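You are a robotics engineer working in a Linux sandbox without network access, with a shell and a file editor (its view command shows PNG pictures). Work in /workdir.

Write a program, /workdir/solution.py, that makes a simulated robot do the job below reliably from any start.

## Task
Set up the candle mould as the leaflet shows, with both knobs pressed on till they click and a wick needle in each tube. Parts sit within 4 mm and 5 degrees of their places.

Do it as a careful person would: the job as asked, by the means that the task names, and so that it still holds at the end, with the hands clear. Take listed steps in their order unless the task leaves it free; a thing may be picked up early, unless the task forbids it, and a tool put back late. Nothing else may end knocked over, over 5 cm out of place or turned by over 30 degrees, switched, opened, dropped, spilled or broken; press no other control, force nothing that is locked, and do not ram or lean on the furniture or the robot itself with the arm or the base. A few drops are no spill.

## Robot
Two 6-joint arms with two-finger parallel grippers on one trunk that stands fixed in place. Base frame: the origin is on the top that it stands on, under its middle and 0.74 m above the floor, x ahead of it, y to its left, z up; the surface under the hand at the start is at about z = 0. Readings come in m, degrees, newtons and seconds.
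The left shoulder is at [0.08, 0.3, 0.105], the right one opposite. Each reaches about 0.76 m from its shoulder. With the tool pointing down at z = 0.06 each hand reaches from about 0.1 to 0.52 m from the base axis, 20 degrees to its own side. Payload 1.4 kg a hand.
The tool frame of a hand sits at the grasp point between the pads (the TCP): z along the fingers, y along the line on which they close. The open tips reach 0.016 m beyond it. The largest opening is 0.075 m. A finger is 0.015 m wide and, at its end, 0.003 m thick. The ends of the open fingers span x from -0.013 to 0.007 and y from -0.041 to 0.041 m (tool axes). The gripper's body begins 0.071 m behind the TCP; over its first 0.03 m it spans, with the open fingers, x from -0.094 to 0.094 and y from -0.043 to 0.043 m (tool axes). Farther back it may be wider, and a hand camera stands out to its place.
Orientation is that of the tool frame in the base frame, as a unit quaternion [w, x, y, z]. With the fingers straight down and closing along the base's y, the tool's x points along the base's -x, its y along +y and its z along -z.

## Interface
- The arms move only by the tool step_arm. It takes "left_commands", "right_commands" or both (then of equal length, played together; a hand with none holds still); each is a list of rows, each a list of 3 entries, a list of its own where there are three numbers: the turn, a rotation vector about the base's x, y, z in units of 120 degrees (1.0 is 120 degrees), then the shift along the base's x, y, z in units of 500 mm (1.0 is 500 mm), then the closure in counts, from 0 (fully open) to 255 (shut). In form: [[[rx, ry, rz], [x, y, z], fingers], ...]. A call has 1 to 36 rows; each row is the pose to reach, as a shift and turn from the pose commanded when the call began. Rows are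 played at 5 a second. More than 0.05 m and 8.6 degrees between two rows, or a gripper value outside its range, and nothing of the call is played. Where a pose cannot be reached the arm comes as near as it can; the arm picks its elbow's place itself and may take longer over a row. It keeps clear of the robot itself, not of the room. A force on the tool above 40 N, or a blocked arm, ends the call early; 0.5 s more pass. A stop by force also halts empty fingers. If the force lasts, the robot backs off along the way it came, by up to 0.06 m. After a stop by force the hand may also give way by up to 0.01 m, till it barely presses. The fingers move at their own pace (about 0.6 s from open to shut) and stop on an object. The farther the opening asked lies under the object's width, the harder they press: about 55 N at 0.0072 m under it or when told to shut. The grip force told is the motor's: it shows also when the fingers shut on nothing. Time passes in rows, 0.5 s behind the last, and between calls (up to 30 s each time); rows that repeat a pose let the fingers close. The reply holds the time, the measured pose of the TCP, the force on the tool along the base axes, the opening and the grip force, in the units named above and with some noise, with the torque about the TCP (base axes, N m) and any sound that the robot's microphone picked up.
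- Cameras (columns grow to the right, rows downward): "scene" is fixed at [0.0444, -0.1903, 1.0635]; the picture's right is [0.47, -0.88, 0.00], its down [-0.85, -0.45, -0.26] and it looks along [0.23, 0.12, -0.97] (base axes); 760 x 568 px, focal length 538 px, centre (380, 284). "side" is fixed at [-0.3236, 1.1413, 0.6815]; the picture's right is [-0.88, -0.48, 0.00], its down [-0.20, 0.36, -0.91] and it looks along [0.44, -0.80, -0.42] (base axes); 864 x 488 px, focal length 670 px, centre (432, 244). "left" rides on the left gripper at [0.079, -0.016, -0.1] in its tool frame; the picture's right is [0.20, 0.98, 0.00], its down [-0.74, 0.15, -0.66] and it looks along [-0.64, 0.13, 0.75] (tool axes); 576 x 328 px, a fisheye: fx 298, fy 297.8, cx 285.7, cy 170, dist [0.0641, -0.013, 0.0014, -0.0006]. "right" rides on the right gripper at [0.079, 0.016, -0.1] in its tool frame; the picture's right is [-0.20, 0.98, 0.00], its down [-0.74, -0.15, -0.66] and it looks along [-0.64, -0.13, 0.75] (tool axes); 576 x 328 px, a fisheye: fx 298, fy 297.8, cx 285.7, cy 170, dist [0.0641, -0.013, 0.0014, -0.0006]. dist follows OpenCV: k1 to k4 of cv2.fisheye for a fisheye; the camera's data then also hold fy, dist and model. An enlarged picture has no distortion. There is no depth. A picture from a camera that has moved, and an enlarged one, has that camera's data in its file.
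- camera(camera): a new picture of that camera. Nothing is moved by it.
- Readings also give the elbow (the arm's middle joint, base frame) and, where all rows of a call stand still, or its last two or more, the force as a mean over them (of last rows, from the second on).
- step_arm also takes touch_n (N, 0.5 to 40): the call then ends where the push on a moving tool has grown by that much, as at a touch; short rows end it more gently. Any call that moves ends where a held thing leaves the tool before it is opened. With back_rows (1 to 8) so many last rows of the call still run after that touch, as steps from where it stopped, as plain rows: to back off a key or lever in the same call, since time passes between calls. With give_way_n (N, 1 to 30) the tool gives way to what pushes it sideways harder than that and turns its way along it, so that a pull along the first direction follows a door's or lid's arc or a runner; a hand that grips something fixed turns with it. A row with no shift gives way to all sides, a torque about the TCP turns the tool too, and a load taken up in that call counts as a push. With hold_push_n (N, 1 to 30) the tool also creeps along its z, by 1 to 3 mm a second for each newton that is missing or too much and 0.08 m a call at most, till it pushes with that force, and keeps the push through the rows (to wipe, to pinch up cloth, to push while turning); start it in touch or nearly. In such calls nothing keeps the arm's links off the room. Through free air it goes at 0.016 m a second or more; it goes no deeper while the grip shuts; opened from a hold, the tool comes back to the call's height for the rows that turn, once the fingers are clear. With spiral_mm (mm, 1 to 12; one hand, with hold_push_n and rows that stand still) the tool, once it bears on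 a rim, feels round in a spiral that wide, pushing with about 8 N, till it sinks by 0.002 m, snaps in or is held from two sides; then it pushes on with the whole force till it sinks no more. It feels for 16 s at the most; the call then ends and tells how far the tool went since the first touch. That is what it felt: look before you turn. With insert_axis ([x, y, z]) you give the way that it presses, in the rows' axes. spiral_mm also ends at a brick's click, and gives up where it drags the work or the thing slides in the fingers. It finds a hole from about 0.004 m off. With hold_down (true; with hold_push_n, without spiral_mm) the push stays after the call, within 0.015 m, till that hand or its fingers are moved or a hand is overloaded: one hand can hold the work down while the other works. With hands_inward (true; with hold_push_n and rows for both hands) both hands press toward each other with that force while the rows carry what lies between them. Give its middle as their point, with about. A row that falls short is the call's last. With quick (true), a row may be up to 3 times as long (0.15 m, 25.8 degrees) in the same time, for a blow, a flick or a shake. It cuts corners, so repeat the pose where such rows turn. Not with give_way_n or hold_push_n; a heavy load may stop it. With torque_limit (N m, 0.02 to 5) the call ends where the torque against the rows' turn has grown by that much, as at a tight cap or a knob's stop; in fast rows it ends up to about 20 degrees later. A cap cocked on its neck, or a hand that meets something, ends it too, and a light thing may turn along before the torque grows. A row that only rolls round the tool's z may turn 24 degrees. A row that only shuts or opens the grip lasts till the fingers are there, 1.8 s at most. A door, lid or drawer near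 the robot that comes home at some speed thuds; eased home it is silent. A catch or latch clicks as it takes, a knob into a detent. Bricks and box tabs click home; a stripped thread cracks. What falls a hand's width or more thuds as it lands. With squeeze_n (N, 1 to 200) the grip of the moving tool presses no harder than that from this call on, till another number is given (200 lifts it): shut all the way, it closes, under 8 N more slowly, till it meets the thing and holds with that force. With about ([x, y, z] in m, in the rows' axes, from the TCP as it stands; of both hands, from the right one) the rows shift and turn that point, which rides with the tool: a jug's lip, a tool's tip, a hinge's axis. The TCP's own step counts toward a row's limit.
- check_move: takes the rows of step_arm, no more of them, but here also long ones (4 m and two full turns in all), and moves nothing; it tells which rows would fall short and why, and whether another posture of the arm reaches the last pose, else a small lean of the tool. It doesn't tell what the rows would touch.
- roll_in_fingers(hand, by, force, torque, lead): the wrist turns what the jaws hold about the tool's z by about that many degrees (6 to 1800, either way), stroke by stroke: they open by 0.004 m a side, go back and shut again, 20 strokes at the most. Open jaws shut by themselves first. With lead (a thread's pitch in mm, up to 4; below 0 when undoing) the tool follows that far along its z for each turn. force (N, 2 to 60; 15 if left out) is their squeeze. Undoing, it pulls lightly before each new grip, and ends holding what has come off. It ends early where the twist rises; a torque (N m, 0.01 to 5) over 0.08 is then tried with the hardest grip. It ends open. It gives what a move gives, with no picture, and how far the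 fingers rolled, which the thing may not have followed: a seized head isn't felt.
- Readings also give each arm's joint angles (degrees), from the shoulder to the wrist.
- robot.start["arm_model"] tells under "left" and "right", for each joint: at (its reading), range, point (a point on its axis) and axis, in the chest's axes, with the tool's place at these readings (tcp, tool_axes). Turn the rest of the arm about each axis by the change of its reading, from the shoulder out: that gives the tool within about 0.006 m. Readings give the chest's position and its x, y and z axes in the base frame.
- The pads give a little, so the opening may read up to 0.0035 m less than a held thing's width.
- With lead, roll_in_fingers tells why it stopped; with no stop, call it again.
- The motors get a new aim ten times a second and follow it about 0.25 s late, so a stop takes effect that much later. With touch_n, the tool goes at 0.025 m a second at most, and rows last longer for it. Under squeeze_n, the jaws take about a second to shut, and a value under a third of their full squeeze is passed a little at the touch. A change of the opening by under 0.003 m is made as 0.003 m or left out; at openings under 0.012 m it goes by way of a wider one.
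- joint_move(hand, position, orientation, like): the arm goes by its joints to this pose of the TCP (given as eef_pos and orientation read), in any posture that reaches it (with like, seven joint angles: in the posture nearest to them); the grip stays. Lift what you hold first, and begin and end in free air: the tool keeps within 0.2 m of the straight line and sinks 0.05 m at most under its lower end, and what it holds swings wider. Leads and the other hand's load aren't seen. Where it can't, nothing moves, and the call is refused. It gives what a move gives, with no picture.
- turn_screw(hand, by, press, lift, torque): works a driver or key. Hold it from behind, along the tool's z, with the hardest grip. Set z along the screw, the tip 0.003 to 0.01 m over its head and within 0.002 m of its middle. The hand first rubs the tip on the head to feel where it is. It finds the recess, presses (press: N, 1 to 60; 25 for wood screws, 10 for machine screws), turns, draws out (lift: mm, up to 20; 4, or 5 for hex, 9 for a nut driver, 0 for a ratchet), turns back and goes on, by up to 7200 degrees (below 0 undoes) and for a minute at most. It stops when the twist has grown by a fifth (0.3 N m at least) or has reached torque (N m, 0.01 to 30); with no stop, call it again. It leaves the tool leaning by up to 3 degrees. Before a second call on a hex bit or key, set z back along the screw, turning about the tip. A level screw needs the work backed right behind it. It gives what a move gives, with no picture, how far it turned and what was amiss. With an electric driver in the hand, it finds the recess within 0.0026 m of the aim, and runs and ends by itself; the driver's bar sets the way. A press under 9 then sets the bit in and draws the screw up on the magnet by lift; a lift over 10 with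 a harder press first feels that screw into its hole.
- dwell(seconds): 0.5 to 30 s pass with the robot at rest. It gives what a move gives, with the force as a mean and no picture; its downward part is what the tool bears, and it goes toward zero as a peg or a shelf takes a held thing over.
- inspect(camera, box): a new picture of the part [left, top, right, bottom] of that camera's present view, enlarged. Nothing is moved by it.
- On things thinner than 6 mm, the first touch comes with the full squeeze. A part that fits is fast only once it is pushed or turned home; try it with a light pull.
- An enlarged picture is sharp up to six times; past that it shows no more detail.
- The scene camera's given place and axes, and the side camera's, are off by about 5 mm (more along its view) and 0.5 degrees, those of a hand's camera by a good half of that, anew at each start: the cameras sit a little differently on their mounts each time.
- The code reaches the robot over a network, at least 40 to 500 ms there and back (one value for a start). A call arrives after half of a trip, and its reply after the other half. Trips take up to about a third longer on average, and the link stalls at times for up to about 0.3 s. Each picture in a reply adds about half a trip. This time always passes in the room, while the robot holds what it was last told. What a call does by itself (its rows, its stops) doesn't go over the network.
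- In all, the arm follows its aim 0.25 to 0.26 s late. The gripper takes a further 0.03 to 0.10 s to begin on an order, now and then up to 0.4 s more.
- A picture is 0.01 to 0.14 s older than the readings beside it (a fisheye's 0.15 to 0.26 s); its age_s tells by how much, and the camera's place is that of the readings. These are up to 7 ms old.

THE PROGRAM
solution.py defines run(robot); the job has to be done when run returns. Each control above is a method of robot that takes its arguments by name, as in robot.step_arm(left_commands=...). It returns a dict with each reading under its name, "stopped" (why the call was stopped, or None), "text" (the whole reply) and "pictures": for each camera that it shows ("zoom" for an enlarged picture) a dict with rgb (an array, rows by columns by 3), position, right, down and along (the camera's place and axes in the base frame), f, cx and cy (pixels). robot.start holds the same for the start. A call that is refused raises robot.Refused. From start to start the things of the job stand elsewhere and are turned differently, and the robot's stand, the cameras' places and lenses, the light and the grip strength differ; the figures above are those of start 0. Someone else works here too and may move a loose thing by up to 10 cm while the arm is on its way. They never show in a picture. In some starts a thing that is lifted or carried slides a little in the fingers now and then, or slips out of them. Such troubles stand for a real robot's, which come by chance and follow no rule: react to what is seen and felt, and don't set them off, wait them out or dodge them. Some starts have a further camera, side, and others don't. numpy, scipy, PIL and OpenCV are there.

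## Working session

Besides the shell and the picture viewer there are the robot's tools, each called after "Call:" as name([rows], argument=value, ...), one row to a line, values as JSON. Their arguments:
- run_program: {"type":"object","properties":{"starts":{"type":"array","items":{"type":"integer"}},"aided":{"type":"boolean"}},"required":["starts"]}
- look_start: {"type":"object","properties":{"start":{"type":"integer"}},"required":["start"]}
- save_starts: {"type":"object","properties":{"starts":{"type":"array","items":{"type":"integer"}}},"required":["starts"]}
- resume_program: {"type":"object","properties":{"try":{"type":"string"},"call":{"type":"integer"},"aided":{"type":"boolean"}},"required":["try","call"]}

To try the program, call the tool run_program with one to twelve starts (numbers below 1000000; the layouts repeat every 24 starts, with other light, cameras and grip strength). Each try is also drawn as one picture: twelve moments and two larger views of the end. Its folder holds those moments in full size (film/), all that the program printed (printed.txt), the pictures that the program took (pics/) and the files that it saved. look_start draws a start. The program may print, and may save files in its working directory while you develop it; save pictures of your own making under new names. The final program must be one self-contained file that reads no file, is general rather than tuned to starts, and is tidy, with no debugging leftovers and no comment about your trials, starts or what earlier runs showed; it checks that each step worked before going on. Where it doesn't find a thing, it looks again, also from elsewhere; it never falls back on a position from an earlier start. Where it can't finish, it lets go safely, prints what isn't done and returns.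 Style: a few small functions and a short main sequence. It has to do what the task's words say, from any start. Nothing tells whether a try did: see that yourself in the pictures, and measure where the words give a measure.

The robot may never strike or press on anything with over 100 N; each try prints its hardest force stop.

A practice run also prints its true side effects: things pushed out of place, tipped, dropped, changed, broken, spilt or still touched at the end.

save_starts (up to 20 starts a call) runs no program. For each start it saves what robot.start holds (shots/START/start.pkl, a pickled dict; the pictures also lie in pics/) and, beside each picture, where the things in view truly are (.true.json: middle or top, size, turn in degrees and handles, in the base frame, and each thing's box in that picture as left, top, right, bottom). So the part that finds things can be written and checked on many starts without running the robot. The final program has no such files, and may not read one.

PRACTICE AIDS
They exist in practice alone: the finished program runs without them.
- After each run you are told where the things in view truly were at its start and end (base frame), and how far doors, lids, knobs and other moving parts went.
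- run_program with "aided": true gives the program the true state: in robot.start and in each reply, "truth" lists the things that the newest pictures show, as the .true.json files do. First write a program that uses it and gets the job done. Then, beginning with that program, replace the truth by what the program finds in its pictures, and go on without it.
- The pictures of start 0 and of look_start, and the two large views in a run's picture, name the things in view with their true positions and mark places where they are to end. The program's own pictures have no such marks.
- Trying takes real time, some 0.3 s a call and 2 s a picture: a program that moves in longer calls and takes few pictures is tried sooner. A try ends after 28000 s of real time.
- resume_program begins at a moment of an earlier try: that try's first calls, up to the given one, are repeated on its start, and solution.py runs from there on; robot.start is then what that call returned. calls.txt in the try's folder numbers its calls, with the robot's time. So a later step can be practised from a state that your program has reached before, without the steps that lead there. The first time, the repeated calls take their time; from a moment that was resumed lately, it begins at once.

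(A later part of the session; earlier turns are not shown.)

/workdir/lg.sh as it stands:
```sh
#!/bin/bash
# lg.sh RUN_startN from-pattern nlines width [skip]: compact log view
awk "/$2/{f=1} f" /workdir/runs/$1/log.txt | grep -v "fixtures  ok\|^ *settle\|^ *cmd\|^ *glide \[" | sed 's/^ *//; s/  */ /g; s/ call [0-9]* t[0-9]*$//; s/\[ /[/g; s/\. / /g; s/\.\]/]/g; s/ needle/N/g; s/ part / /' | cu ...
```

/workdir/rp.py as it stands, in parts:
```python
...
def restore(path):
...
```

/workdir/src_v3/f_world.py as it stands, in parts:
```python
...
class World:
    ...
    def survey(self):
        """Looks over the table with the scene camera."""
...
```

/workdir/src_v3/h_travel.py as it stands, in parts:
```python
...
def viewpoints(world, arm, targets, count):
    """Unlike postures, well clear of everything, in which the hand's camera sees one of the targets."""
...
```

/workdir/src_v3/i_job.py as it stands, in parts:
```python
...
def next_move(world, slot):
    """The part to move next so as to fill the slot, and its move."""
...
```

Call:
run_program(starts=[0,3,9,1,4,6,7,8,10,11,13,14], aided=true)

```text
start 0: the program did not end by itself; ended at 12 s after 7 calls; force stops 0; side effects: none; picture: runs/022_start0/film.png
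truly, at the start (base frame, m): rack plate middle [0.247, -0.036, 0.013], turned -76.0 degrees; slim mould tube middle [0.308, 0.392, 0.067], turned -90.0 degrees; blue wick needle middle [0.346, -0.13, 0.062], turned -90.0 degrees; slim mould tube middle [0.308, 0.328, 0.067], turned -90.0 degrees; blue wick needle middle [0.346, -0.194, 0.062], turned -90.0 degrees; thick mould tube middle [0.392, 0.475, 0.015], turned -58.0 degrees; red wick needle middle [0.192, -0.257, 0.011], turned 68.0 degrees; thick mould tube middle [0.396, 0.104, 0.016], turned -176.0 degrees; red wick needle middle [0.252, -0.268, 0.011], turned -160.0 degrees; black knob middle [0.235, 0.196, 0.015], turned 159.0 degrees; black knob middle [0.113, 0.11, 0.015], turned -138.0 degrees; candle mould leaflet middle [0.562, 0.001, 0.133], turned -82.0 degrees
truly, at the end (base frame, m): rack plate middle [0.247, -0.036, 0.013], turned -76.0 degrees; slim mould tube middle [0.308, 0.392, 0.067], turned -90.0 degrees; blue wick needle middle [0.346, -0.13, 0.062], turned -90.0 degrees; slim mould tube middle [0.308, 0.328, 0.067], turned -90.0 degrees; blue wick needle middle [0.346, -0.194, 0.062], turned -90.0 degrees; thick mould tube middle [0.392, 0.475, 0.015], turned -58.0 degrees; red wick needle middle [0.192, -0.257, 0.011], turned 68.0 degrees; thick mould tube middle [0.396, 0.104, 0.016], turned -176.0 degrees; red wick needle middle [0.252, -0.268, 0.011], turned -160.0 degrees; black knob middle [0.235, 0.196, 0.015], turned 159.0 degrees; black knob middle [0.113, 0.11, 0.015], turned -138.0 degrees

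start 3: the simulator could not run this start; take another

start 9: the simulator could not run this start; take another

start 1: the program did not end by itself; ended at 11 s after 6 calls; force stops 0; side effects: none; picture: runs/022_start1/film.png
truly, at the start (base frame, m): rack plate middle [0.149, -0.117, 0.006], turned 120.0 degrees; slim mould tube middle [0.308, 0.192, 0.067], turned -90.0 degrees; blue wick needle middle [0.346, -0.33, 0.062], turned -90.0 degrees; slim mould tube middle [0.308, 0.128, 0.067], turned -90.0 degrees; blue wick needle middle [0.346, -0.394, 0.062], turned -90.0 degrees; thick mould tube middle [0.216, 0.194, 0.016], turned -18.0 degrees; red wick needle middle [0.183, -0.427, 0.011], turned -107.0 degrees; thick mould tube middle [0.279, 0.075, 0.015], turned -98.0 degrees; red wick needle middle [0.291, -0.531, 0.011], turned 80.0 degrees; black knob middle [0.42, -0.089, 0.015], turned -10.0 degrees; black knob middle [0.382, -0.24, 0.015], turned -151.0 degrees; candle mould leaflet middle [0.588, -0.234, 0.133], turned -80.0 degrees
truly, at the end (base frame, m): rack plate middle [0.149, -0.117, 0.006], turned 120.0 degrees; slim mould tube middle [0.308, 0.192, 0.067], turned -90.0 degrees; blue wick needle middle [0.346, -0.33, 0.062], turned -90.0 degrees; slim mould tube middle [0.308, 0.128, 0.067], turned -90.0 degrees; blue wick needle middle [0.346, -0.394, 0.062], turned -90.0 degrees; thick mould tube middle [0.216, 0.194, 0.016], turned -18.0 degrees; red wick needle middle [0.183, -0.427, 0.011], turned -107.0 degrees; thick mould tube middle [0.279, 0.075, 0.015], turned -98.0 degrees; red wick needle middle [0.291, -0.531, 0.011], turned 80.0 degrees; black knob middle [0.42, -0.089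, 0.015], turned -10.0 degrees; black knob middle [0.382, -0.24, 0.015], turned -151.0 degrees

start 4: the simulator could not run this start; take another

start 6: the simulator could not run this start; take another

start 7: the simulator could not run this start; take another

start 8: the program did not end by itself; ended at 14 s after 8 calls; force stops 0; side effects: none; picture: runs/022_start8/film.png
truly, at the start (base frame, m): rack plate middle [0.175, 0.363, 0.006], turned 77.0 degrees; slim mould tube middle [0.308, 0.492, 0.067], turned -90.0 degrees; blue wick needle middle [0.346, -0.03, 0.062], turned -90.0 degrees; slim mould tube middle [0.308, 0.428, 0.067], turned -90.0 degrees; blue wick needle middle [0.346, -0.094, 0.062], turned -90.0 degrees; thick mould tube middle [0.294, 0.565, 0.016], turned -89.0 degrees; red wick needle middle [0.453, 0.233, 0.011], turned -28.0 degrees; thick mould tube middle [0.419, 0.354, 0.015], turned -26.0 degrees; red wick needle middle [0.239, 0.041, 0.011], turned 71.0 degrees; black knob middle [0.276, 0.181, 0.015], turned -94.0 degrees; black knob middle [0.434, 0.063, 0.015], turned -77.0 degrees
truly, at the end (base frame, m): rack plate middle [0.175, 0.363, 0.006], turned 77.0 degrees; slim mould tube middle [0.308, 0.492, 0.067], turned -90.0 degrees; blue wick needle middle [0.346, -0.03, 0.062], turned -90.0 degrees; slim mould tube middle [0.308, 0.428, 0.067], turned -90.0 degrees; blue wick needle middle [0.346, -0.094, 0.062], turned -90.0 degrees; thick mould tube middle [0.294, 0.565, 0.016], turned -89.0 degrees; red wick needle middle [0.453, 0.233, 0.011], turned -28.0 degrees; thick mould tube middle [0.419, 0.354, 0.015], turned -26.0 degrees; red wick needle middle [0.239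, 0.041, 0.011], turned 71.0 degrees; black knob middle [0.276, 0.181, 0.015], turned -94.0 degrees; black knob middle [0.434, 0.063, 0.015], turned -77.0 degrees

start 10: the program ran to its end; ended at 989 s after 646 calls; force stops 0; side effects: none; picture: runs/022_start10/film.png
truly, at the start (base frame, m): rack plate middle [0.262, 0.109, 0.015], turned -89.0 degrees; slim mould tube middle [0.308, 0.492, 0.067], turned -90.0 degrees; blue wick needle middle [0.346, -0.03, 0.062], turned -90.0 degrees; slim mould tube middle [0.308, 0.428, 0.067], turned -90.0 degrees; blue wick needle middle [0.346, -0.094, 0.062], turned -90.0 degrees; thick mould tube middle [0.243, 0.563, 0.016], turned 18.0 degrees; red wick needle middle [0.079, 0.146, 0.011], turned 115.0 degrees; thick mould tube middle [0.486, 0.207, 0.016], turned -176.0 degrees; red wick needle middle [0.531, 0.118, 0.045], turned 53.0 degrees; black knob middle [0.143, 0.075, 0.015], turned -148.0 degrees; black knob middle [0.332, -0.218, 0.015], turned -33.0 degrees; candle mould leaflet middle [0.622, 0.124, 0.133], turned -104.0 degrees
truly, at the end (base frame, m): rack plate middle [0.329, 0.2, 0.081], turned -90.0 degrees; slim mould tube middle [0.33, 0.131, 0.069], turned -180.0 degrees; blue wick needle middle [0.346, -0.03, 0.062], turned -90.0 degrees; slim mould tube middle [0.33, 0.269, 0.069], turned -150.0 degrees; blue wick needle middle [0.346, -0.094, 0.062], turned -90.0 degrees; thick mould tube middle [0.33, 0.176, 0.069], turned 151.0 degrees; red wick needle middle [0.328, 0.224, 0.097], turned 75.0 degrees; thick mould tube middle [0.329, 0.224, 0.069], turned 59.0 degrees; red wick needle middle [0.531, 0.118, 0.045], turned 53.0 degrees; black knob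 middle [0.33, 0.308, 0.102], turned -29.0 degrees; black knob middle [0.33, 0.092, 0.102], turned -40.0 degrees
there is no way to hold the red needle
there is no way to hold the red needle
there is no way to hold the red needle
there is no way to hold the red needle
there is no way to hold the red needle
there is no way to hold the red needle
there is no way to hold the red needle
there is no way to hold the red needle
there is no way to hold the red needle
there is no way to hold the red needle
Not in place: red needle, blue needle, blue needle

start 11: the program ran to its end; ended at 1298 s after 848 calls; force stops 0; side effects: none; picture: runs/022_start11/film.png
truly, at the start (base frame, m): rack plate middle [0.183, 0.48, 0.006], turned 117.0 degrees; slim mould tube middle [0.308, 0.492, 0.067], turned -90.0 degrees; blue wick needle middle [0.346, -0.03, 0.062], turned -90.0 degrees; slim mould tube middle [0.308, 0.428, 0.067], turned -90.0 degrees; blue wick needle middle [0.346, -0.094, 0.062], turned -90.0 degrees; thick mould tube middle [0.475, 0.412, 0.015], turned -11.0 degrees; red wick needle middle [0.208, -0.211, 0.011], turned -60.0 degrees; thick mould tube middle [0.471, 0.062, 0.016], turned 86.0 degrees; red wick needle middle [0.2, -0.009, 0.011], turned -73.0 degrees; black knob middle [0.428, 0.127, 0.015], turned -104.0 degrees; black knob middle [0.245, 0.055, 0.015], turned 159.0 degrees
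truly, at the end (base frame, m): rack plate middle [0.331, 0.2, 0.081], turned 90.0 degrees; slim mould tube middle [0.33, 0.131, 0.069], turned -153.0 degrees; blue wick needle middle [0.33, 0.269, 0.097], turned 22.0 degrees; slim mould tube middle [0.33, 0.269, 0.069], turned -180.0 degrees; blue wick needle middle [0.33, 0.131, 0.097], turned -51.0 degrees; thick mould tube middle [0.33, 0.224, 0.069], turned -45.0 degrees; red wick needle middle [0.329, 0.176, 0.097], turned 71.0 degrees; thick mould tube middle [0.33, 0.176, 0.069], turned 127.0 degrees; red wick needle middle [0.329, 0.224, 0.097], turned 55.0 degrees; black knob middle [0.33, 0.092, 0.102], turned -178.0 degrees; black knob middle [0.33, 0.308, 0.102], turned -69.0 degrees
the red needle is held up
the red needle cannot be set down as it is held
the red needle cannot be set down as it is held
The candle mould is set up.

start 13: the program did not end by itself; ended at 14 s after 8 calls; force stops 0; side effects: none; picture: runs/022_start13/film.png
truly, at the start (base frame, m): rack plate middle [0.415, 0.139, 0.006], turned 90.0 degrees; slim mould tube middle [0.258, 0.442, 0.067], turned -90.0 degrees; blue wick needle middle [0.296, -0.08, 0.062], turned -90.0 degrees; slim mould tube middle [0.258, 0.378, 0.067], turned -90.0 degrees; blue wick needle middle [0.296, -0.144, 0.062], turned -90.0 degrees; thick mould tube middle [0.223, 0.321, 0.015], turned 91.0 degrees; red wick needle middle [0.246, -0.237, 0.011], turned -119.0 degrees; thick mould tube middle [0.178, 0.453, 0.016], turned -165.0 degrees; red wick needle middle [0.496, -0.174, 0.011], turned 146.0 degrees; black knob middle [0.156, 0.007, 0.015], turned 74.0 degrees; black knob middle [0.157, -0.15,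 0.015], turned -68.0 degrees; candle mould leaflet middle [0.577, 0.164, 0.133], turned -89.0 degrees
truly, at the end (base frame, m): rack plate middle [0.415, 0.139, 0.006], turned 90.0 degrees; slim mould tube middle [0.258, 0.442, 0.067], turned -90.0 degrees; blue wick needle middle [0.296, -0.08, 0.062], turned -90.0 degrees; slim mould tube middle [0.258, 0.378, 0.067], turned -90.0 degrees; blue wick needle middle [0.296, -0.144, 0.062], turned -90.0 degrees; thick mould tube middle [0.223, 0.321, 0.015], turned 91.0 degrees; red wick needle middle [0.246, -0.237, 0.011], turned -119.0 degrees; thick mould tube middle [0.178, 0.453, 0.016], turned -165.0 degrees; red wick needle middle [0.496, -0.174, 0.011], turned 146.0 degrees; black knob middle [0.156, 0.007, 0.015], turned 74.0 degrees; black knob middle [0.157, -0.15, 0.015], turned -68.0 degrees

start 14: the program ran to its end; ended at 1454 s after 918 calls; force stops 0; side effects: none; picture: runs/022_start14/film.png
truly, at the start (base frame, m): rack plate middle [0.154, 0.035, 0.006], turned -70.0 degrees; slim mould tube middle [0.308, 0.392, 0.067], turned -90.0 degrees; blue wick needle middle [0.346, -0.13, 0.062], turned -90.0 degrees; slim mould tube middle [0.308, 0.328, 0.067], turned -90.0 degrees; blue wick needle middle [0.346, -0.194, 0.062], turned -90.0 degrees; thick mould tube middle [0.469, 0.461, 0.015], turned -41.0 degrees; red wick needle middle [0.492, -0.189, 0.011], turned 57.0 degrees; thick mould tube middle [0.271, 0.537, 0.016], turned -85.0 degrees; red wick needle middle [0.259, -0.167, 0.011], turned -22.0 degrees; black knob middle [0.497, -0.121, 0.015], turned -70.0 degrees; black knob middle [0.448, 0.144, 0.015], turned -79.0 degrees; candle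 mould leaflet middle [0.63, 0.152, 0.133], turned -83.0 degrees
truly, at the end (base frame, m): rack plate middle [0.331, 0.101, 0.081], turned -90.0 degrees; slim mould tube middle [0.33, 0.168, 0.069], turned -165.0 degrees; blue wick needle middle [0.329, 0.169, 0.097], turned -41.0 degrees; slim mould tube middle [0.33, 0.03, 0.069], turned 134.0 degrees; blue wick needle middle [0.33, 0.03, 0.097], turned -87.0 degrees; thick mould tube middle [0.33, 0.076, 0.069], turned -60.0 degrees; red wick needle middle [0.329, 0.076, 0.097], turned 116.0 degrees; thick mould tube middle [0.33, 0.124, 0.069], turned -18.0 degrees; red wick needle middle [0.33, 0.123, 0.097], turned -168.0 degrees; black knob middle [0.33, -0.008, 0.102], turned -133.0 degrees; black knob middle [0.33, 0.208, 0.102], turned -94.0 degrees
the slim tube is not where it was
the slim tube is not where it was
the slim tube is not where it was
the slim tube is not where it was
the slim tube is not where it was
the slim tube is not where it was
the slim tube is not where it was
the slim tube is not where it was
the slim tube is not where it was
the slim tube is not where it was
Not in place: slim tube
```

```bash
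cd /workdir; for s in 0 1 8 13; do echo "== $s"; ls runs/022_start$s; cat runs/022_start$s/printed.txt | tail -5; cat runs/022_start$s/log.txt; cat runs/022_start$s/calls.txt | tail -3; done; ls runs | grep 022; free -m; dmesg 2>/dev/null | tail; cat /sys/fs/cgroup/memory.events /sys/fs/cgroup/memory.max /sys/fs/cgroup/memory.peak 2>/dev/null; df -h /workdir /tmp; du -sh runs
```

```text
== 0
calls.txt
d001.pkl
film
film.png
log.txt
pics
printed.txt
solution.py
> look_round  call 3 t3
  > survey  call 3 t3
5 11.3 s inspect
6 11.4 s inspect
7 11.5 s inspect
== 1
calls.txt
d001.pkl
film
film.png
log.txt
pics
printed.txt
solution.py
v001.jpg
> look_round  call 2 t3
  > survey  call 2 t3
    v1 fixtures  ok q0.78 len3920 moved [ 0.  0. -0.] [ 0.  0. -0.] 
4 10.7 s inspect
5 10.9 s inspect
6 11.1 s inspect
== 8
calls.txt
d001.pkl
film
film.png
log.txt
pics
printed.txt
solution.py
> look_round  call 4 t3
  > survey  call 4 t3
6 13.5 s inspect
7 13.7 s inspect
8 13.8 s inspect
== 13
calls.txt
d001.pkl
film
film.png
log.txt
pics
printed.txt
solution.py
v001.jpg
> look_round  call 4 t3
  > survey  call 4 t3
    v1 fixtures  ok q0.71 len3919 moved [ 0.  0. -0.] [ 0.  0. -0.] 
    leaflet [array([572. , 161.4, 132.5])] []
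6 12.9 s inspect
7 13.2 s inspect
8 13.5 s inspect
022_start0
022_start1
022_start10
022_start11
022_start13
022_start14
022_start3
022_start4
022_start6
022_start7
022_start8
022_start9
               total        used        free      shared  buff/cache   available
Mem:            3987         443        3238          13         566        3543
Swap:              0           0           0
Filesystem      Size  Used Avail Use% Mounted on
/dev/vda        252G  5.5G   76G   7% /
/dev/vda        252G  5.5G   76G   7% /
3.1G	runs
```

```bash
cd /workdir && cat rp.py sv.py tv.py | head -150; dmesg 2>&1 | tail -5
```

```text
"""offline replay of dumped looks"""
import glob,pickle,json,numpy as np,cv2
from dev import *
load(globals())
class Fake:
    Refused=ValueError
    def __init__(s,start,tape): s.start=start; s.tape=list(tape)
    def _next(s,**k):
        o=s.tape.pop(0); return dict(o,pictures={k:dict(p,rgb=cv2.imdecode(p['rgb'],1)) for k,p in o['pictures'].items()})
    dwell=inspect=camera=_next
START=pickle.load(open('/workdir/shots/0/start.pkl','rb'))
def restore(path):
    d=pickle.load(open(path,'rb'));S=d['state'];w=World(Fake(START,d['tape']))
    n=len(S['mean']);w.belief.mean[:n]=S['mean'];w.belief.spread[:n,:n]=S['spread']
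    if S['origin'] is not None:
        w.origin=S['origin'];w.fixtures=[Thing(k,w.origin) for k in FIXTURES];w.slots=[Thing(k,w.origin@shift(0,y,z)) for k,y,z in STEPS]
    w.leaflet=[Thing('leaflet',f) for f in S['leaflet']];w.tried=[w.slots[k] for k in S['tried']];w.misses=[Thing(*m) for m in S['misses']]
    for a,s in zip(w.arms,S['arms']): a.__dict__.update(s)
    for p,s in zip(w.parts,S['parts']):
        p.__dict__.update(s);p.slot=None if s['slot'] is None else w.slots[s['slot']];p.hand=None if s['hand'] is None else w.arms[s['hand']]
    args=[w.parts[x] if k=='part' else w.arms[x] if k=='arm' else x for k,x in d['args']]
    T={}
    for o in d['tape']:
        for t in o.get('truth') or []: T[(t['name'],tuple(t['centre']))]=t
    true=[t.at(inverse(S['shift'])@shift(-1,0,0)@t.frame) for t in true_things(globals(),list(T.values()))] if S.get('shift') is not None else []
    return d['name'],w,args,true
def dumps(pattern): return sorted(glob.glob('/workdir/runs/%s/d*.pkl'%pattern))
def nearest(true,thing):
    c=[t for t in true if t.name==thing.name]
    return min(c,key=lambda t:length(t.middle-thing.middle)) if c else None
def crop(view,thing,img=None,size=330,pad=1.5):
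    p=view.project(thing.outline(view.eye,5)[0]);c=(p.min(0)+p.max(0))/2;h=max(np.ptp(p,axis=0).max()*pad/2,40);k=size/2/h
    return cv2.warpAffine(view.rgb if img is None else img,np.array([[k,0,size/2-k*c[0]],[0,k,size/2-k*c[1]]]),(size,size),flags=cv2.INTER_CUBIC),lambda q:(q-c)*k+size/2
def overlay(view,thing,fit,**k):
    im,m=crop(view,thing,**k)
    if hasattr(fit,'found') and len(fit.found)==len(fit.edges.points):
        for p,ok in zip(m(view.project(fit.edges.points)),fit.found): cv2.circle(im,tuple(np.round(p*16).astype(int).tolist()),14,(0,255,0) if ok else (255,0,255),-1,cv2.LINE_AA,4)
    return im
"""sv.py RUN_start/NNN ...: replay these looks and draw the last accepted fit"""
import sys
from rp import *
import rp
ims=[];labs=[]
for a in sys.argv[1:]:
    name,w,args,true=restore('/workdir/runs/%s/d%03d.pkl'%(a.split('/')[0],int(a.split('/')[1])))
    part=args[0] if name=='check_load' else args[1]
    sp=w.see_part;V=[]
    def see(p,view,cam):
        q=sp(p,view,cam);V.append((view,q));return q
    w.see_part=see
    if name=='confirm' and len(args)>2 and len(args[2])==2: part.expect_resting(part.frame())
    getattr(w,name)(*args[:2]);view,q=V[-1];t=part.thing()
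    fit=Fit(view,[t],w.things(part),freedom(0.3,0.2),t.middle,t.spacing,0)
    ims+=[crop(view,t,pad=1.3)[0],overlay(view,t,fit,pad=1.3)];labs+=[a[4:],'q%.2f'%q]
mont(ims,min(6,len(ims)),'/workdir/pics/v.png',labs)
"""tv.py build PATTERN: cache hand looks (view, true thing, others); tv.py test KIND: fit from perturbed true poses"""
import sys,os
from rp import *
from multiprocessing import Pool
def build(f):
    out='/workdir/cache/'+f.split('/')[3]+'_'+f[-7:-4]+'.pkl'
    if os.path.exists(out): return
    name,w,args,true=restore(f)
    if name=='scene_picture': return
    part=args[0] if name=='check_load' else args[1];arm=part.hand or args[0]
    view,cam=arm.picture();ok=w.see_fixtures(view,cam);view.frame=cam(w.belief.mean)
    t=nearest(true,part.thing())
    if t is None or length(t.middle-part.thing().middle)>30: return
    if t.axis@part.thing().axis<-0.9 and (abs(t.axis[2])<0.3) and ('start5' in f or 'start12' in f) and not (f.endswith('start12/d027.pkl') or f.endswith('start12/d045.pkl')): t=t.at(t.frame@shift(z=t.most[2])@UPENDED)
    pickle.dump(dict(rgb=view.rgb,f=view.f,centre=view.centre,frame=view.frame,name=part.name,true=t.frame,held=bool(part.hand),slot=bool(part.slot),tool=arm.tool(),ok=ok,
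        others=[(o.name,o.frame,o.shape) for o in w.things(part)]),open(out,'wb'))
def loadv(f):
    d=pickle.load(open(f,'rb'));F=d['frame']
    v=View(dict(rgb=d['rgb'],f=d['f'],cx=d['centre'][0]+.5,cy=d['centre'][1]+.5,position=F[:3,3]/1000,right=F[:3,0],down=F[:3,1],along=F[:3,2]))
    return d,v,Thing(d['name'],d['true']),[Thing(*o) for o in d['others']]
def test(f):
    d,v,t,others=loadv(f)
    if sys.argv[2] not in d['name']: return
    R=np.random.default_rng(1);out=[]
    room=freedom([8,.5,8],[1,6,1],d['tool'][:3,:3]) if d['held'] else freedom([2,2,5],3) if d['slot'] else freedom([8,8,1.5],[1.5,1.5,6])
    pivot=d['tool'][:3,3] if d['held'] else t.middle
    q0=Fit(v,[t],others,freedom(1.2,.8),t.middle,t.spacing).quality
    for k in range(3):
        s=t.at(twisted(t.frame,R.normal(size=6)@room*.8,pivot))
        fit=Fit(v,[s],others,room,pivot if d['held'] else s.middle,t.spacing);e=s.at(fit.motion@s.frame)
        out.append((length(e.middle-t.middle),np.degrees(np.arccos(min(1,abs(e.axis@t.axis)))),fit.quality))
    s=t.at(shift(*(unit(np.cross(t.axis,t.middle-v.eye)+1e-3)*70))@t.frame)
    fit=Fit(v,[s],others+[t.at(shift(z=-1e3))],freedom([5,5,1.5],3),s.middle,t.spacing)
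    return os.path.basename(f)[:-4],d['held'],d['slot'],q0,np.array(out),fit.quality*min(fit.seen/100,1)
if __name__=='__main__':
    os.makedirs('cache',exist_ok=True)
    with Pool(2) as p:
        if sys.argv[1]=='build': p.map(build,dumps(sys.argv[2]),4)
        else:
            R=[r for r in p.map(test,sorted(glob.glob('cache/*.pkl')),4) if r]
            for lab,sel in (('table',lambda r:not r[1] and not r[2]),('held',lambda r:r[1]),('slot',lambda r:r[2])):
                S=[r for r in R if sel(r)];E=np.vstack([r[4] for r in S])
                print(lab,len(S),'q0',np.percentile([r[3] for r in S],[0,10,50]),'mm',np.percentile(E[:,0],[50,90]),'deg',np.percentile(E[:,1],[50,90]),'bad %d'%(E[:,0]>5).sum(),'bad&q>.58 %d'%((E[:,0]>5)&(E[:,2]>.58)).sum(),'decoy q',np.percentile([r[5] for r in S],[50,90,100]))
            if len(sys.argv)>3: print([(r[0][4:],int((r[4][:,0]>5).sum())) for r in R if (r[4][:,0]>5).any()])
bash: line 149: dmesg: command not found
```

```bash
cd /workdir && ./lg.sh 022_start14 "carry  slim" 120 170
```

```text
> carry slim tube[-21 292 67] move(left cost 0.4 lean 30 at [3.7 0 104.5])to[-0 69 69]
> take slim tube[-21 292 67] move(left cost 0.4 lean 30 at [3.7 0 104.5])to[-0 69 69]
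v49 slim tube ok q0.70 len315 moved [-0.3 0.7 1.6] [0.1 -0.4 -0 ] err [-0.2 0.4 1.7] true [-21 292 67] yaw -90.0 tilt 0
v50 slim tube ok q0.70 len312 moved [-0.2 -0.1 0.1] [-0.1 -0.2 -0 ] err [-0.3 0.2 1.8] true [-21 292 67] yaw -90.0 tilt 0
> put slim tube[-21 291 125] to[-0 69 69]
v51 slim tube ok q0.79 len330 moved [-0.3 -0.4 -1.7] [0.3 1.3 -0 ] err [-0.5 0 0.2] true [-21 291 123] yaw -90.0 tilt 0
> lower slim tube[1 69 154]
v52 slim tube ok q0.74 len341 moved [0.2 0.5 -1.3] [0.4 -0.4 -0 ] err [-1.4 0.7 0.4] true [3 69 154] yaw -165.0 tilt 0
> line_up slim tube[2 70 154] 0 2
v53 slim tube ok q0.73 len340 moved [0 0.3 -1.3] [0.2 -0.1 -0 ] err [-1.7 1 0.3] true [2 68 153] yaw -165.0 tilt 0
> line_up slim tube[0 69 153] 24 1
v54 slim tube ok q0.74 len287 moved [-0.5 1 -1 ] [1.4 0.7 0 ] err [-1.4 1.9 0.9] true [0 67 126] yaw -166.0 tilt 1
v55 slim tube ok q0.78 len283 moved [-0.2 0.6 -1 ] [1 0.4 0 ] err [-1.3 1 0.5] true [1 68 126] yaw -165.0 tilt 1
> slide_down left 115.3 4
glide held [0 0 -53.6] off [-1.5 1 8.5] [0 -0.1 -0 ] F [-2.7 0.4 -2.4] gap 23.2 lead 0.5 call 450
= True z 116.8
> release slim tube[-1 70 71] to[-0 69 69]
v56 slim tube ok q0.69 len235 moved [-0.2 -0.6 0.8] [-0.6 -0.2 0 ] err [-1.1 0.4 0.9] true [1 68 69] yaw -165.0 tilt 0
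> move_home to[0 -69 69]
> carry slim tube[-21 228 67] move(left cost 0.4 lean 30 at [3.7 0 111.5])to[0 -69 69]
> take slim tube[-21 228 67] move(left cost 0.4 lean 30 at [3.7 0 111.5])to[0 -69 69]
v57 slim tube ok q0.60 len309 moved [-0.5 -0.1 -0.3] [-1.4 0.5 0 ] err [-0.5 -0.3 -0.2] true [-21 228 67] yaw -90.0 tilt 0
v58 slim tube ok q0.69 len309 moved [-0 -0.1 -0 ] [-0.2 0.2 0 ] err [-0.5 -0.5 -0.2] true [-21 228 67] yaw -90.0 tilt 0
> put slim tube[-22 226 122] to[0 -69 69]
v59 slim tube ok q0.80 len347 moved [0.8 0.7 -0.6] [0.4 -0.2 0 ] err [-0.5 -0.5 0.1] true [-20 227 121] yaw -90.0 tilt 1
> lower slim tube[1 -65 151]
v60 slim tube ok q0.83 len349 moved [0.3 -1.6 0.1] [-1.2 -0.2 0 ] err [-1.1 0.6 -0.4] true [2 -66 152] yaw 135.0 tilt 0
> line_up slim tube[1 -65 152] 0 2
v61 slim tube ok q0.80 len346 moved [0.7 -1.3 0.3] [-1 -0.5 -0 ] err [-1 -0.1 -0.7] true [1 -67 151] yaw 134.0 tilt 1
v62 slim tube ok q0.82 len347 moved [0.7 -1.6 0.3] [-1.3 -0.5 -0 ] err [-1 -0.5 -0.4] true [1 -68 152] yaw 134.0 tilt 1
> line_up slim tube[0 -69 152] 24 1
v63 slim tube ok q0.77 len278 moved [0.2 0.1 0.3] [-0 -0.1 -0 ] err [-1.7 1.8 -0.2] true [0 -69 127] yaw 134.0 tilt 0
v64 slim tube ok q0.77 len281 moved [0.1 -0.1 0.2] [-0 -0.1 -0 ] err [-1.4 1.7 0.1] true [1 -71 127] yaw 134.0 tilt 2
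> slide_down left 121.2 4
glide held [0 0 -53.1] off [-0.3 1.5 6.8] [0 0.2 0.1] F [0.2 -1.4 -0.6] gap 23.2 lead 0.6 call 519
= True z 121.1
> release slim tube[-0 -67 69] to[0 -69 69]
v65 slim tube ok q0.63 len224 moved [0.2 -0.3 0.7] [-1.8 -0.7 -0 ] err [0.2 -0.3 0.8] true [0 -69 69] yaw 134.0 tilt 1
> move_home to[0 24 97]
> carry redN[-71 -266 11] move(right cost 1.5 lean 50 at [9.7 0 106.5])to[0 24 97]
> take redN[-71 -266 11] move(right cost 1.5 lean 50 at [9.7 0 106.5])to[0 24 97]
v66 fixtures FAIL q0.45 len532 moved [0 0 0] [0 0 0] 
v66 redN ok q0.76 len472 moved [0.8 -1.8 -0.6] [-0.4 0.2 0 ] err [-0.3 -1.2 -0.4] true [-70 -267 11] yaw -22.0 tilt 80
v67 redN ok q0.80 len470 moved [0.1 -0.1 -0.1] [-0 0 0] err [-0 -0.5 -0.4] true [-70 -267 11] yaw -22.0 tilt 80
> put redN[-71 -267 63] to[0 24 97]
v68 fixtures FAIL q0.37 len496 moved [0 0 0] [0 0 0] 
v68 redN ok q0.94 len422 moved [2.4 -0.3 2.2] [1.2 -1 -2.7] err [-0.1 -0.6 -0.3] true [-68 -267 66] yaw -25.0 tilt 81
> lower redN[1 22 193]
v69 redN ok q0.77 len510 moved [-2.3 -2.1 -1.6] [-0.8 2.6 -0.1] err [-0.4 2 -0.1] true [3 19 191] yaw -169.0 tilt 0
> line_up redN[3 21 191] 0 2
v70 redN ok q0.81 len521 moved [-2.1 -2.3 -1.5] [-0.9 2.4 -0.1] err [-0.9 2.2 -0.2] true [0 22 189] yaw -168.0 tilt 0
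> line_up redN[-1 24 189] 76 1
v71 redN ok q0.73 len365 moved [-0.9 -1.5 -1.5] [-0.6 1.1 -0 ] err [0.2 3.3 0.3] true [0 21 113] yaw -168.0 tilt 0
> slide_down right 150.9 4
glide held [0 0 -8.6] off [2 1.4 6.9] [0.7 -0.4 -0 ] F [-2.4 -1.7 -0.8] gap 14.3 lead 0.5 call 579
= True z 150.8
> release redN[2 26 97] to[0 24 97]
v72 redN ok q0.84 len313 moved [0.5 -0.7 0.5] [0.2 -0.2 0 ] err [-0.5 0.3 0.5] true [1 23 97] yaw -168.0 tilt 0
> move_home to[-0 -24 97]
> carry redN[162 -289 11] move(right cost 2.7 lean 90 at [8 0 99])to[-0 -24 97]
> take redN[162 -289 11] move(right cost 2.7 lean 90 at [8 0 99])to[-0 -24 97]
v73 redN ok q0.81 len505 moved [1.1 -0.6 -1.9] [-0.7 -0.9 0.6] err [0.3 -1 -1.5] true [163 -289 11] yaw 57.0 tilt 80
v74 redN ok q0.84 len484 moved [0.2 0.1 -0.2] [-0.2 -0.2 0.1] err [0.5 -0.9 -1.7] true [163 -289 11] yaw 57.0 tilt 80
> put redN[163 -289 63] to[-0 -24 97]
v75 redN ok q0.86 len417 moved [0.1 -0 2.3] [1.1 1.3 -0.8] err [0.1 -1.1 -1.4] true [163 -288 67] yaw 56.0 tilt 82
> lower redN[3 -28 198]
v76 fixtures FAIL q0.00 len0 moved [0 0 0] [0 0 0] 
v76 redN ok q0.86 len474 moved [-2.5 -0.3 0.3] [0.2 1.7 -0 ] err [1.3 2.2 1.4] true [1 -30 196] yaw 115.0 tilt 0
> line_up redN[2 -28 197] 0 2
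v77 redN ok q0.88 len482 moved [-2.5 -0.4 0.1] [0.1 1.9 -0 ] err [1.4 1.4 1.2] true [-1 -26 188] yaw 116.0 tilt 0
> line_up redN[0 -25 189] 76 1
v78 redN ok q0.79 len269 moved [-2.9 -0.8 0.4] [-0.4 1.7 -0 ] err [1.8 0.9 1.5] true [-2 -27 108] yaw 116.0 tilt 0
v79 redN ok q0.77 len264 moved [-2.6 -1.3 0.2] [-0.7 1.8 -0 ] err [1.5 0.4 1 ] true [-1 -25 109] yaw 116.0 tilt 0
> slide_down right 141.5 4
glide held [0 0 -9.7] off [0.3 0 9 ] [0.6 -0.2 0 ] F [-0.3 0.4 -0.4] gap 14.0 lead 0.4 call 642
= True z 143.6
> release redN[1 -24 99] to[-0 -24 97]
v80 redN ok q0.66 len255 moved [0.7 -0.4 0.5] [-1.3 0.6 -0 ] err [0.7 -0.4 0.5] true [0 -24 97] yaw 116.0 tilt 0
> move_home to[-0 69 97]
> carry blueN[16 -230 62] move(left cost 1.4 lean 40 at [8.6 0 108.1])to[-0 69 97]
> take blueN[16 -230 62] move(left cost 1.4 lean 40 at [8.6 0 108.1])to[-0 69 97]
v81 blueN ok q0.85 len374 moved [0.5 -0.3 -0.4] [-0.3 0 -0 ] err [-0.5 -0.7 -0.4] true [17 -230 62] yaw -90.0 tilt 3
v82 blueN ok q0.86 len388 moved [-0.1 -0 -0 ] [0.3 0.1 0.1] err [-0.6 -0.6 -0.4] true [17 -230 62] yaw -90.0 tilt 3
> put blueN[16 -231 117] to[-0 69 97]
v83 blueN ok q0.81 len425 moved [0.9 0.7 -0.7] [0.7 -0.9 -0 ] err [-0.3 -1.3 -1 ] true [17 -229 118] yaw -90.0 tilt 4
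> lower blueN[-0 67 193]
v84 blueN ok q0.78 len456 moved [0.2 0.5 -0.9] [1.3 0.5 -0 ] err [0.6 -0.4 -0.9] true [-1 67 194] yaw -42.0 tilt 1
> line_up blueN[-0 67 193] 0 2
v85 blueN ok q0.78 len459 moved [0.3 0.3 -1 ] [1.2 0.3 -0 ] err [0.5 -0.7 -0.1] true [0 70 188] yaw -41.0 tilt 1
> line_up blueN[0 69 188] 76 1
v86 blueN ok q0.70 len289 moved [-0 -0.3 -0.7] [0.2 0 0 ] err [0.7 -1.3 -0.3] true [-2 70 110] yaw -41.0 tilt 0
v87 blueN ok q0.66 len289 moved [0 -0.1 -0.8] [0.2 0.1 0 ] err [1.4 -1.2 -0.5] true [-1 70 111] yaw -41.0 tilt 1
> slide_down left 151.9 4
** new place slim mould tube [331 168 69] tilt 2 nearest old 2
glide held [0 0 -8.3] off [1.5 -0 6.6] [-0.1 -0.3 0.1] F [-0.2 0 0 ] gap 14.3 lead 0.2 call 707
= True z 151.5
> release blueN[2 69 97] to[-0 69 97]
** new place blue wickN [329 169 97] tilt 0 nearest old 2
v88 blueN ok q0.80 len247 moved [0.8 -0.1 -0.5] [-0.1 -0.5 0 ] err [0.8 -0.1 -0.5] true [0 69 97] yaw -41.0 tilt 0
> move_home to[0 -69 97]
> carry blueN[16 -294 62] move(right cost 1.1 lean 30 at [7.2 0 109.5])to[0 -69 97]
> take blueN[16 -294 62] move(right cost 1.1 lean 30 at [7.2 0 109.5])to[0 -69 97]
v89 blueN ok q0.85 len350 moved [0.5 0 0.7] [0.3 -0.1 0 ] err [-1 -0.3 0.7] true [17 -294 62] yaw -90.0 tilt 3
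v90 blueN ok q0.85 len382 moved [0.1 0.2 0 ] [0.1 -0.2 0 ] err [-1 -0.3 0.7] true [17 -294 62] yaw -90.0 tilt 3
> put blueN[16 -293 119] to[0 -69 97]
v91 blueN ok q0.79 len406 moved [0.1 -0.2 -0.9] [-0.5 0.2 -0 ] err [0.3 0.8 -0.1] true [16 -294 118] yaw -91.0 tilt 3
> lower blueN[2 -70 191]
v92 blueN ok q0.82 len428 moved [0.3 0 -1 ] [-0.4 0.3 0 ] err [-0.9 0.7 -0.4] true [2 -70 191] yaw -87.0 tilt 1
> line_up blueN[1 -69 191] 0 2
v93 blueN ok q0.83 len429 moved [0.1 0 -1 ] [-0.6 0.4 0 ] err [-0.3 0.8 -0.6] true [0 -70 187] yaw -87.0 tilt 0
> line_up blueN[-0 -69 186] 76 1
v94 blueN ok q0.76 len257 moved [0.2 0 -1 ] [-0.3 0.2 0 ] err [-0.4 0.3 -0.7] true [1 -69 112] yaw -87.0 tilt 0
> slide_down right 153.5 4
** new place slim mould tube [331 32 69] tilt 2 nearest old 2
glide held [0 0 -9.3] off [1 -0.1 6.1] [0.4 -0.2 -0.2] F [-2.7 -2.7 -1.9] gap 14.5 lead 0.2 call 765
= True z 152.6
> release blueN[2 -70 96] to[0 -69 97]
v95 blueN ok q0.80 len281 moved [0.2 -0.1 -0.3] [0.5 0.2 0 ] err [-0.8 0.9 -0.3] true [1 -70 97] yaw -87.0 tilt 0
> let_go left
> let_go right
```

```bash
cd /workdir && ./lg.sh 022_start14 "let_go left" 36 170; ./lg.sh 022_start11 "carry  red" 60 190
```

```text
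> carry redN[-130 -209 11] move(left cost 2.3 lean 80 at [11.2 0 100.9])to[0 24 97]
> take redN[-130 -209 11] move(left cost 2.3 lean 80 at [11.2 0 100.9])to[0 24 97]
v62 fixtures FAIL q0.00 len0 moved [0 0 0] [0 0 0] 
v62 redN ok q0.87 len524 moved [-0.6 -0.5 -0.4] [-0.1 0.3 -0.2] err [-1.6 -0.4 -0.5] true [-129 -209 11] yaw -73.0 tilt 80
v63 fixtures FAIL q0.00 len0 moved [0 0 0] [0 0 0] 
v63 redN ok q0.88 len517 moved [0.3 0 -0.6] [-0 0.2 0.1] err [-1.3 -0.4 -1.1] true [-129 -209 11] yaw -73.0 tilt 80
> put redN[-130 -209 64] to[0 24 97]
v64 fixtures FAIL q0.00 len0 moved [0 0 0] [0 0 0] 
v64 redN ok q0.88 len448 moved [0.5 -1.4 0.7] [-0.1 -0.5 -1.5] err [-1.2 -1.2 -1 ] true [-128 -209 66] yaw -75.0 tilt 81
> lower redN[-0 25 196]
v65 fixtures FAIL q0.00 len0 moved [0 0 0] [0 0 0] 
v65 redN ok q0.80 len499 moved [0.1 1.2 0.5] [1.1 -0.5 -0 ] err [2.3 -1.8 1.3] true [-3 26 195] yaw 56.0 tilt 0
> line_up redN[-1 24 196] 0 2
v66 redN ok q0.79 len499 moved [0.4 1.3 -0.1] [1 -0.6 -0 ] err [2.7 -2.2 0.9] true [-4 26 186] yaw 56.0 tilt 0
> line_up redN[-1 24 187] 76 1
v67 redN ok q0.83 len282 moved [0.2 1.3 0.2] [0.9 -0.4 -0 ] err [2.1 -2.4 1.3] true [-3 27 109] yaw 56.0 tilt 0
v68 redN ok q0.83 len277 moved [-0.3 1 0.3] [0.8 -0.2 -0 ] err [1.7 -2.1 1.1] true [-2 26 108] yaw 56.0 tilt 1
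** new place thick mould tube [331 224 69] tilt 1 nearest old 2
glide held [0.2 0 -10.1] off [-1.4 -0.8 5.7] [0.1 0.3 -0.4] F [0.6 -0.2 0.3] gap 14.5 lead 0.7 call 554
> slide_down left 143.6 4
glide held [0 0 -14.7] off [0.7 -1.2 8.8] [0.1 -0.8 -0.5] F [-0.6 0.6 -1 ] gap 14.5 lead 0.7 call 559
= True z 145.4
> release redN[-0 22 99] to[0 24 97]
v69 redN ok q0.79 len204 moved [0.9 -1.3 0 ] [-0 0.2 -0 ] err [-0.1 -1.3 0 ] true [1 24 97] yaw 56.0 tilt 0
> move_home to[0 -24 97]
> carry redN[-122 -410 11] move(left cost 10.4 lean 90 at [13.5 0 99 ])to[0 -24 97]
> take redN[-122 -410 11] move(left cost 10.4 lean 90 at [13.5 0 99 ])to[0 -24 97]
v70 fixtures FAIL q0.00 len0 moved [0 0 0] [0 0 0] 
v70 redN ok q0.91 len483 moved [-0.9 -2.7 -0.8] [-0.6 1 -0.3] err [-2.1 -2 -0.8] true [-121 -411 11] yaw -60.0 tilt 80
v71 fixtures FAIL q0.00 len0 moved [0 0 0] [0 0 0] 
v71 redN ok q0.91 len471 moved [0.5 -0.2 -0.1] [0 -0 0.1] err [-1.6 -2.2 -0.8] true [-121 -411 11] yaw -60.0 tilt 80
** new place red wickN [208 -211 13] tilt 83 nearest old 2
> put redN[-123 -412 65] to[0 -24 97]
v72 fixtures FAIL q0.00 len0 moved [0 0 0] [0 0 0] 
v72 redN ok q0.91 len430 moved [-0 0.7 3.5] [1.7 -2.7 -0.1] err [-1.6 -2 0.6] true [-120 -409 68] yaw -59.0 tilt 83
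> lower redN[3 -21 199]
v73 redN ok q0.83 len488 moved [-0.6 3.1 0.7] [2.9 -0.1 0 ] err [2.7 -1.9 1.3] true [0 -20 198] yaw -12.0 tilt 1
> line_up redN[3 -22 199] 0 2
v74 redN ok q0.82 len495 moved [-0.6 3.2 0.4] [2.9 -0.1 -0 ] err [2.1 -2.3 1.7] true [-1 -21 186] yaw -12.0 tilt 0
> line_up redN[1 -23 188] 76 1
glide held [-1.2 -0.8 -76.7] off [1.6 0.1 4.4] [0.2 -0.9 0.2] F [-0.6 -0.6 0.7] gap 14.2 lead 0.7 call 614
TROUBLE the redN is held up
TROUBLE the redN is held up
TROUBLE the redN is held up
> put redN[3 -23 192] to[0 -24 97]
v75 redN ok q0.82 len486 moved [-0.6 2.7 0.5] [2.7 -0.1 -0 ] err [2.7 -1.6 1.2] true [0 -22 191] yaw -11.0 tilt 1
TROUBLE the redN cannot be set down as it is held
> put redN[3 -24 192] to[0 -24 97]
v76 redN ok q0.83 len486 moved [-0.5 2.7 0.4] [2.7 -0 0 ] err [2.7 -1.7 1.3] true [0 -22 191] yaw -11.0 tilt 1
TROUBLE the redN cannot be set down as it is held
> spot_aside redN[3 -24 192]
> put redN[3 -24 192] to[-139 -295 11]
v77 redN ok q0.82 len486 moved [-0.7 2.7 0.4] [2.7 0.1 0 ] err [2.7 -1.7 1.4] true [0 -22 191] yaw -11.0 tilt 1
> lower redN[-142 -292 70]
v78 redN ok q0.89 len441 moved [-2 1 2.5] [-0.6 2 -1.5] err [0.5 1.5 -0.9] true [-144 -293 71] yaw 107.0 tilt 80
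> slide_down left 30.91 4
glide held [0 0 -12.6] off [0.5 0.2 5.7] [-0.1 0.1 0.1] F [-1.4 2.6 -1 ] gap 14.2 lead 0.3 call 648
= True z 29.6
> release redN[-139 -296 10]
** new place red wickN [190 -99 11] tilt 80 nearest old 2
```

```bash
cd /workdir && cat > /tmp/mem.py <<'E'
import sys,resource,time
sys.path.insert(0,'/workdir')
from rp import *
import tracemalloc
def rss(): return resource.getrusage(resource.RUSAGE_SELF).ru_maxrss/1024
print('import',rss())
name,w,args,true=restore('/workdir/runs/022_start14/d001.pkl')
import rp
G=rp.__dict__
def wrap(o,n):
    f=getattr(o,n)
    def g(*a,**k):
        r0=rss();r=f(*a,**k)
        if rss()>r0+3: print(n,round(r0),'->',round(rss()))
        return r
    setattr(o,n,g)
for o,n in ((Search,'__init__'),(Search,'account'),(Search,'guesses'),(Search,'check'),(Search,'seeds'),(View,'slopes'),(View,'__init__'),(Thing,'hit'),(Edges,'strength'),(Search,'match')): wrap(o,n)
t=time.time();w.survey();print(rss(),time.time()-t)
viewpoints(w,w.arms[0],np.array([t.middle for t in w.fixtures[:3]]),10);print('viewpoints',rss())
for s in w.slots[::2]:
    next_move(w,s);print(s.name,rss())
E
OMP_NUM_THREADS=1 python /tmp/mem.py
```

```text
import 92.04296875
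__init__ 105 -> 140
hit 140 -> 152
hit 152 -> 174
hit 207 -> 224
hit 224 -> 246
account 198 -> 246
__init__ 140 -> 246
slopes 265 -> 269
strength 265 -> 333
slopes 334 -> 349
strength 334 -> 349
slopes 349 -> 388
strength 349 -> 388
slopes 388 -> 428
strength 388 -> 428
slopes 428 -> 447
strength 428 -> 447
check 246 -> 448
strength 504 -> 547
check 448 -> 547
549.7734375 22.097291469573975
viewpoints 549.7734375
plate 549.7734375
knob 549.7734375
thick tube 549.7734375
slim tube 549.7734375
red needle 549.7734375
blue needle 549.7734375
```

```bash
cd /workdir && awk '/let_go right/{f=1} f' runs/022_start14/log.txt | head -24 | cut -c1-200; ls runs/022_start14/v09[6-9].jpg runs/022_start14/v10[0-3].jpg; python - <<'E'
from PIL import Image
im=Image.open('/workdir/runs/022_start14/v096.jpg');print(im.size);im.resize((1140,852)).save('/workdir/pics/v.png')
E
```

```text
runs/022_start14/v096.jpg
runs/022_start14/v097.jpg
runs/022_start14/v098.jpg
runs/022_start14/v099.jpg
runs/022_start14/v100.jpg
runs/022_start14/v101.jpg
runs/022_start14/v102.jpg
runs/022_start14/v103.jpg
(1520, 1136)
```

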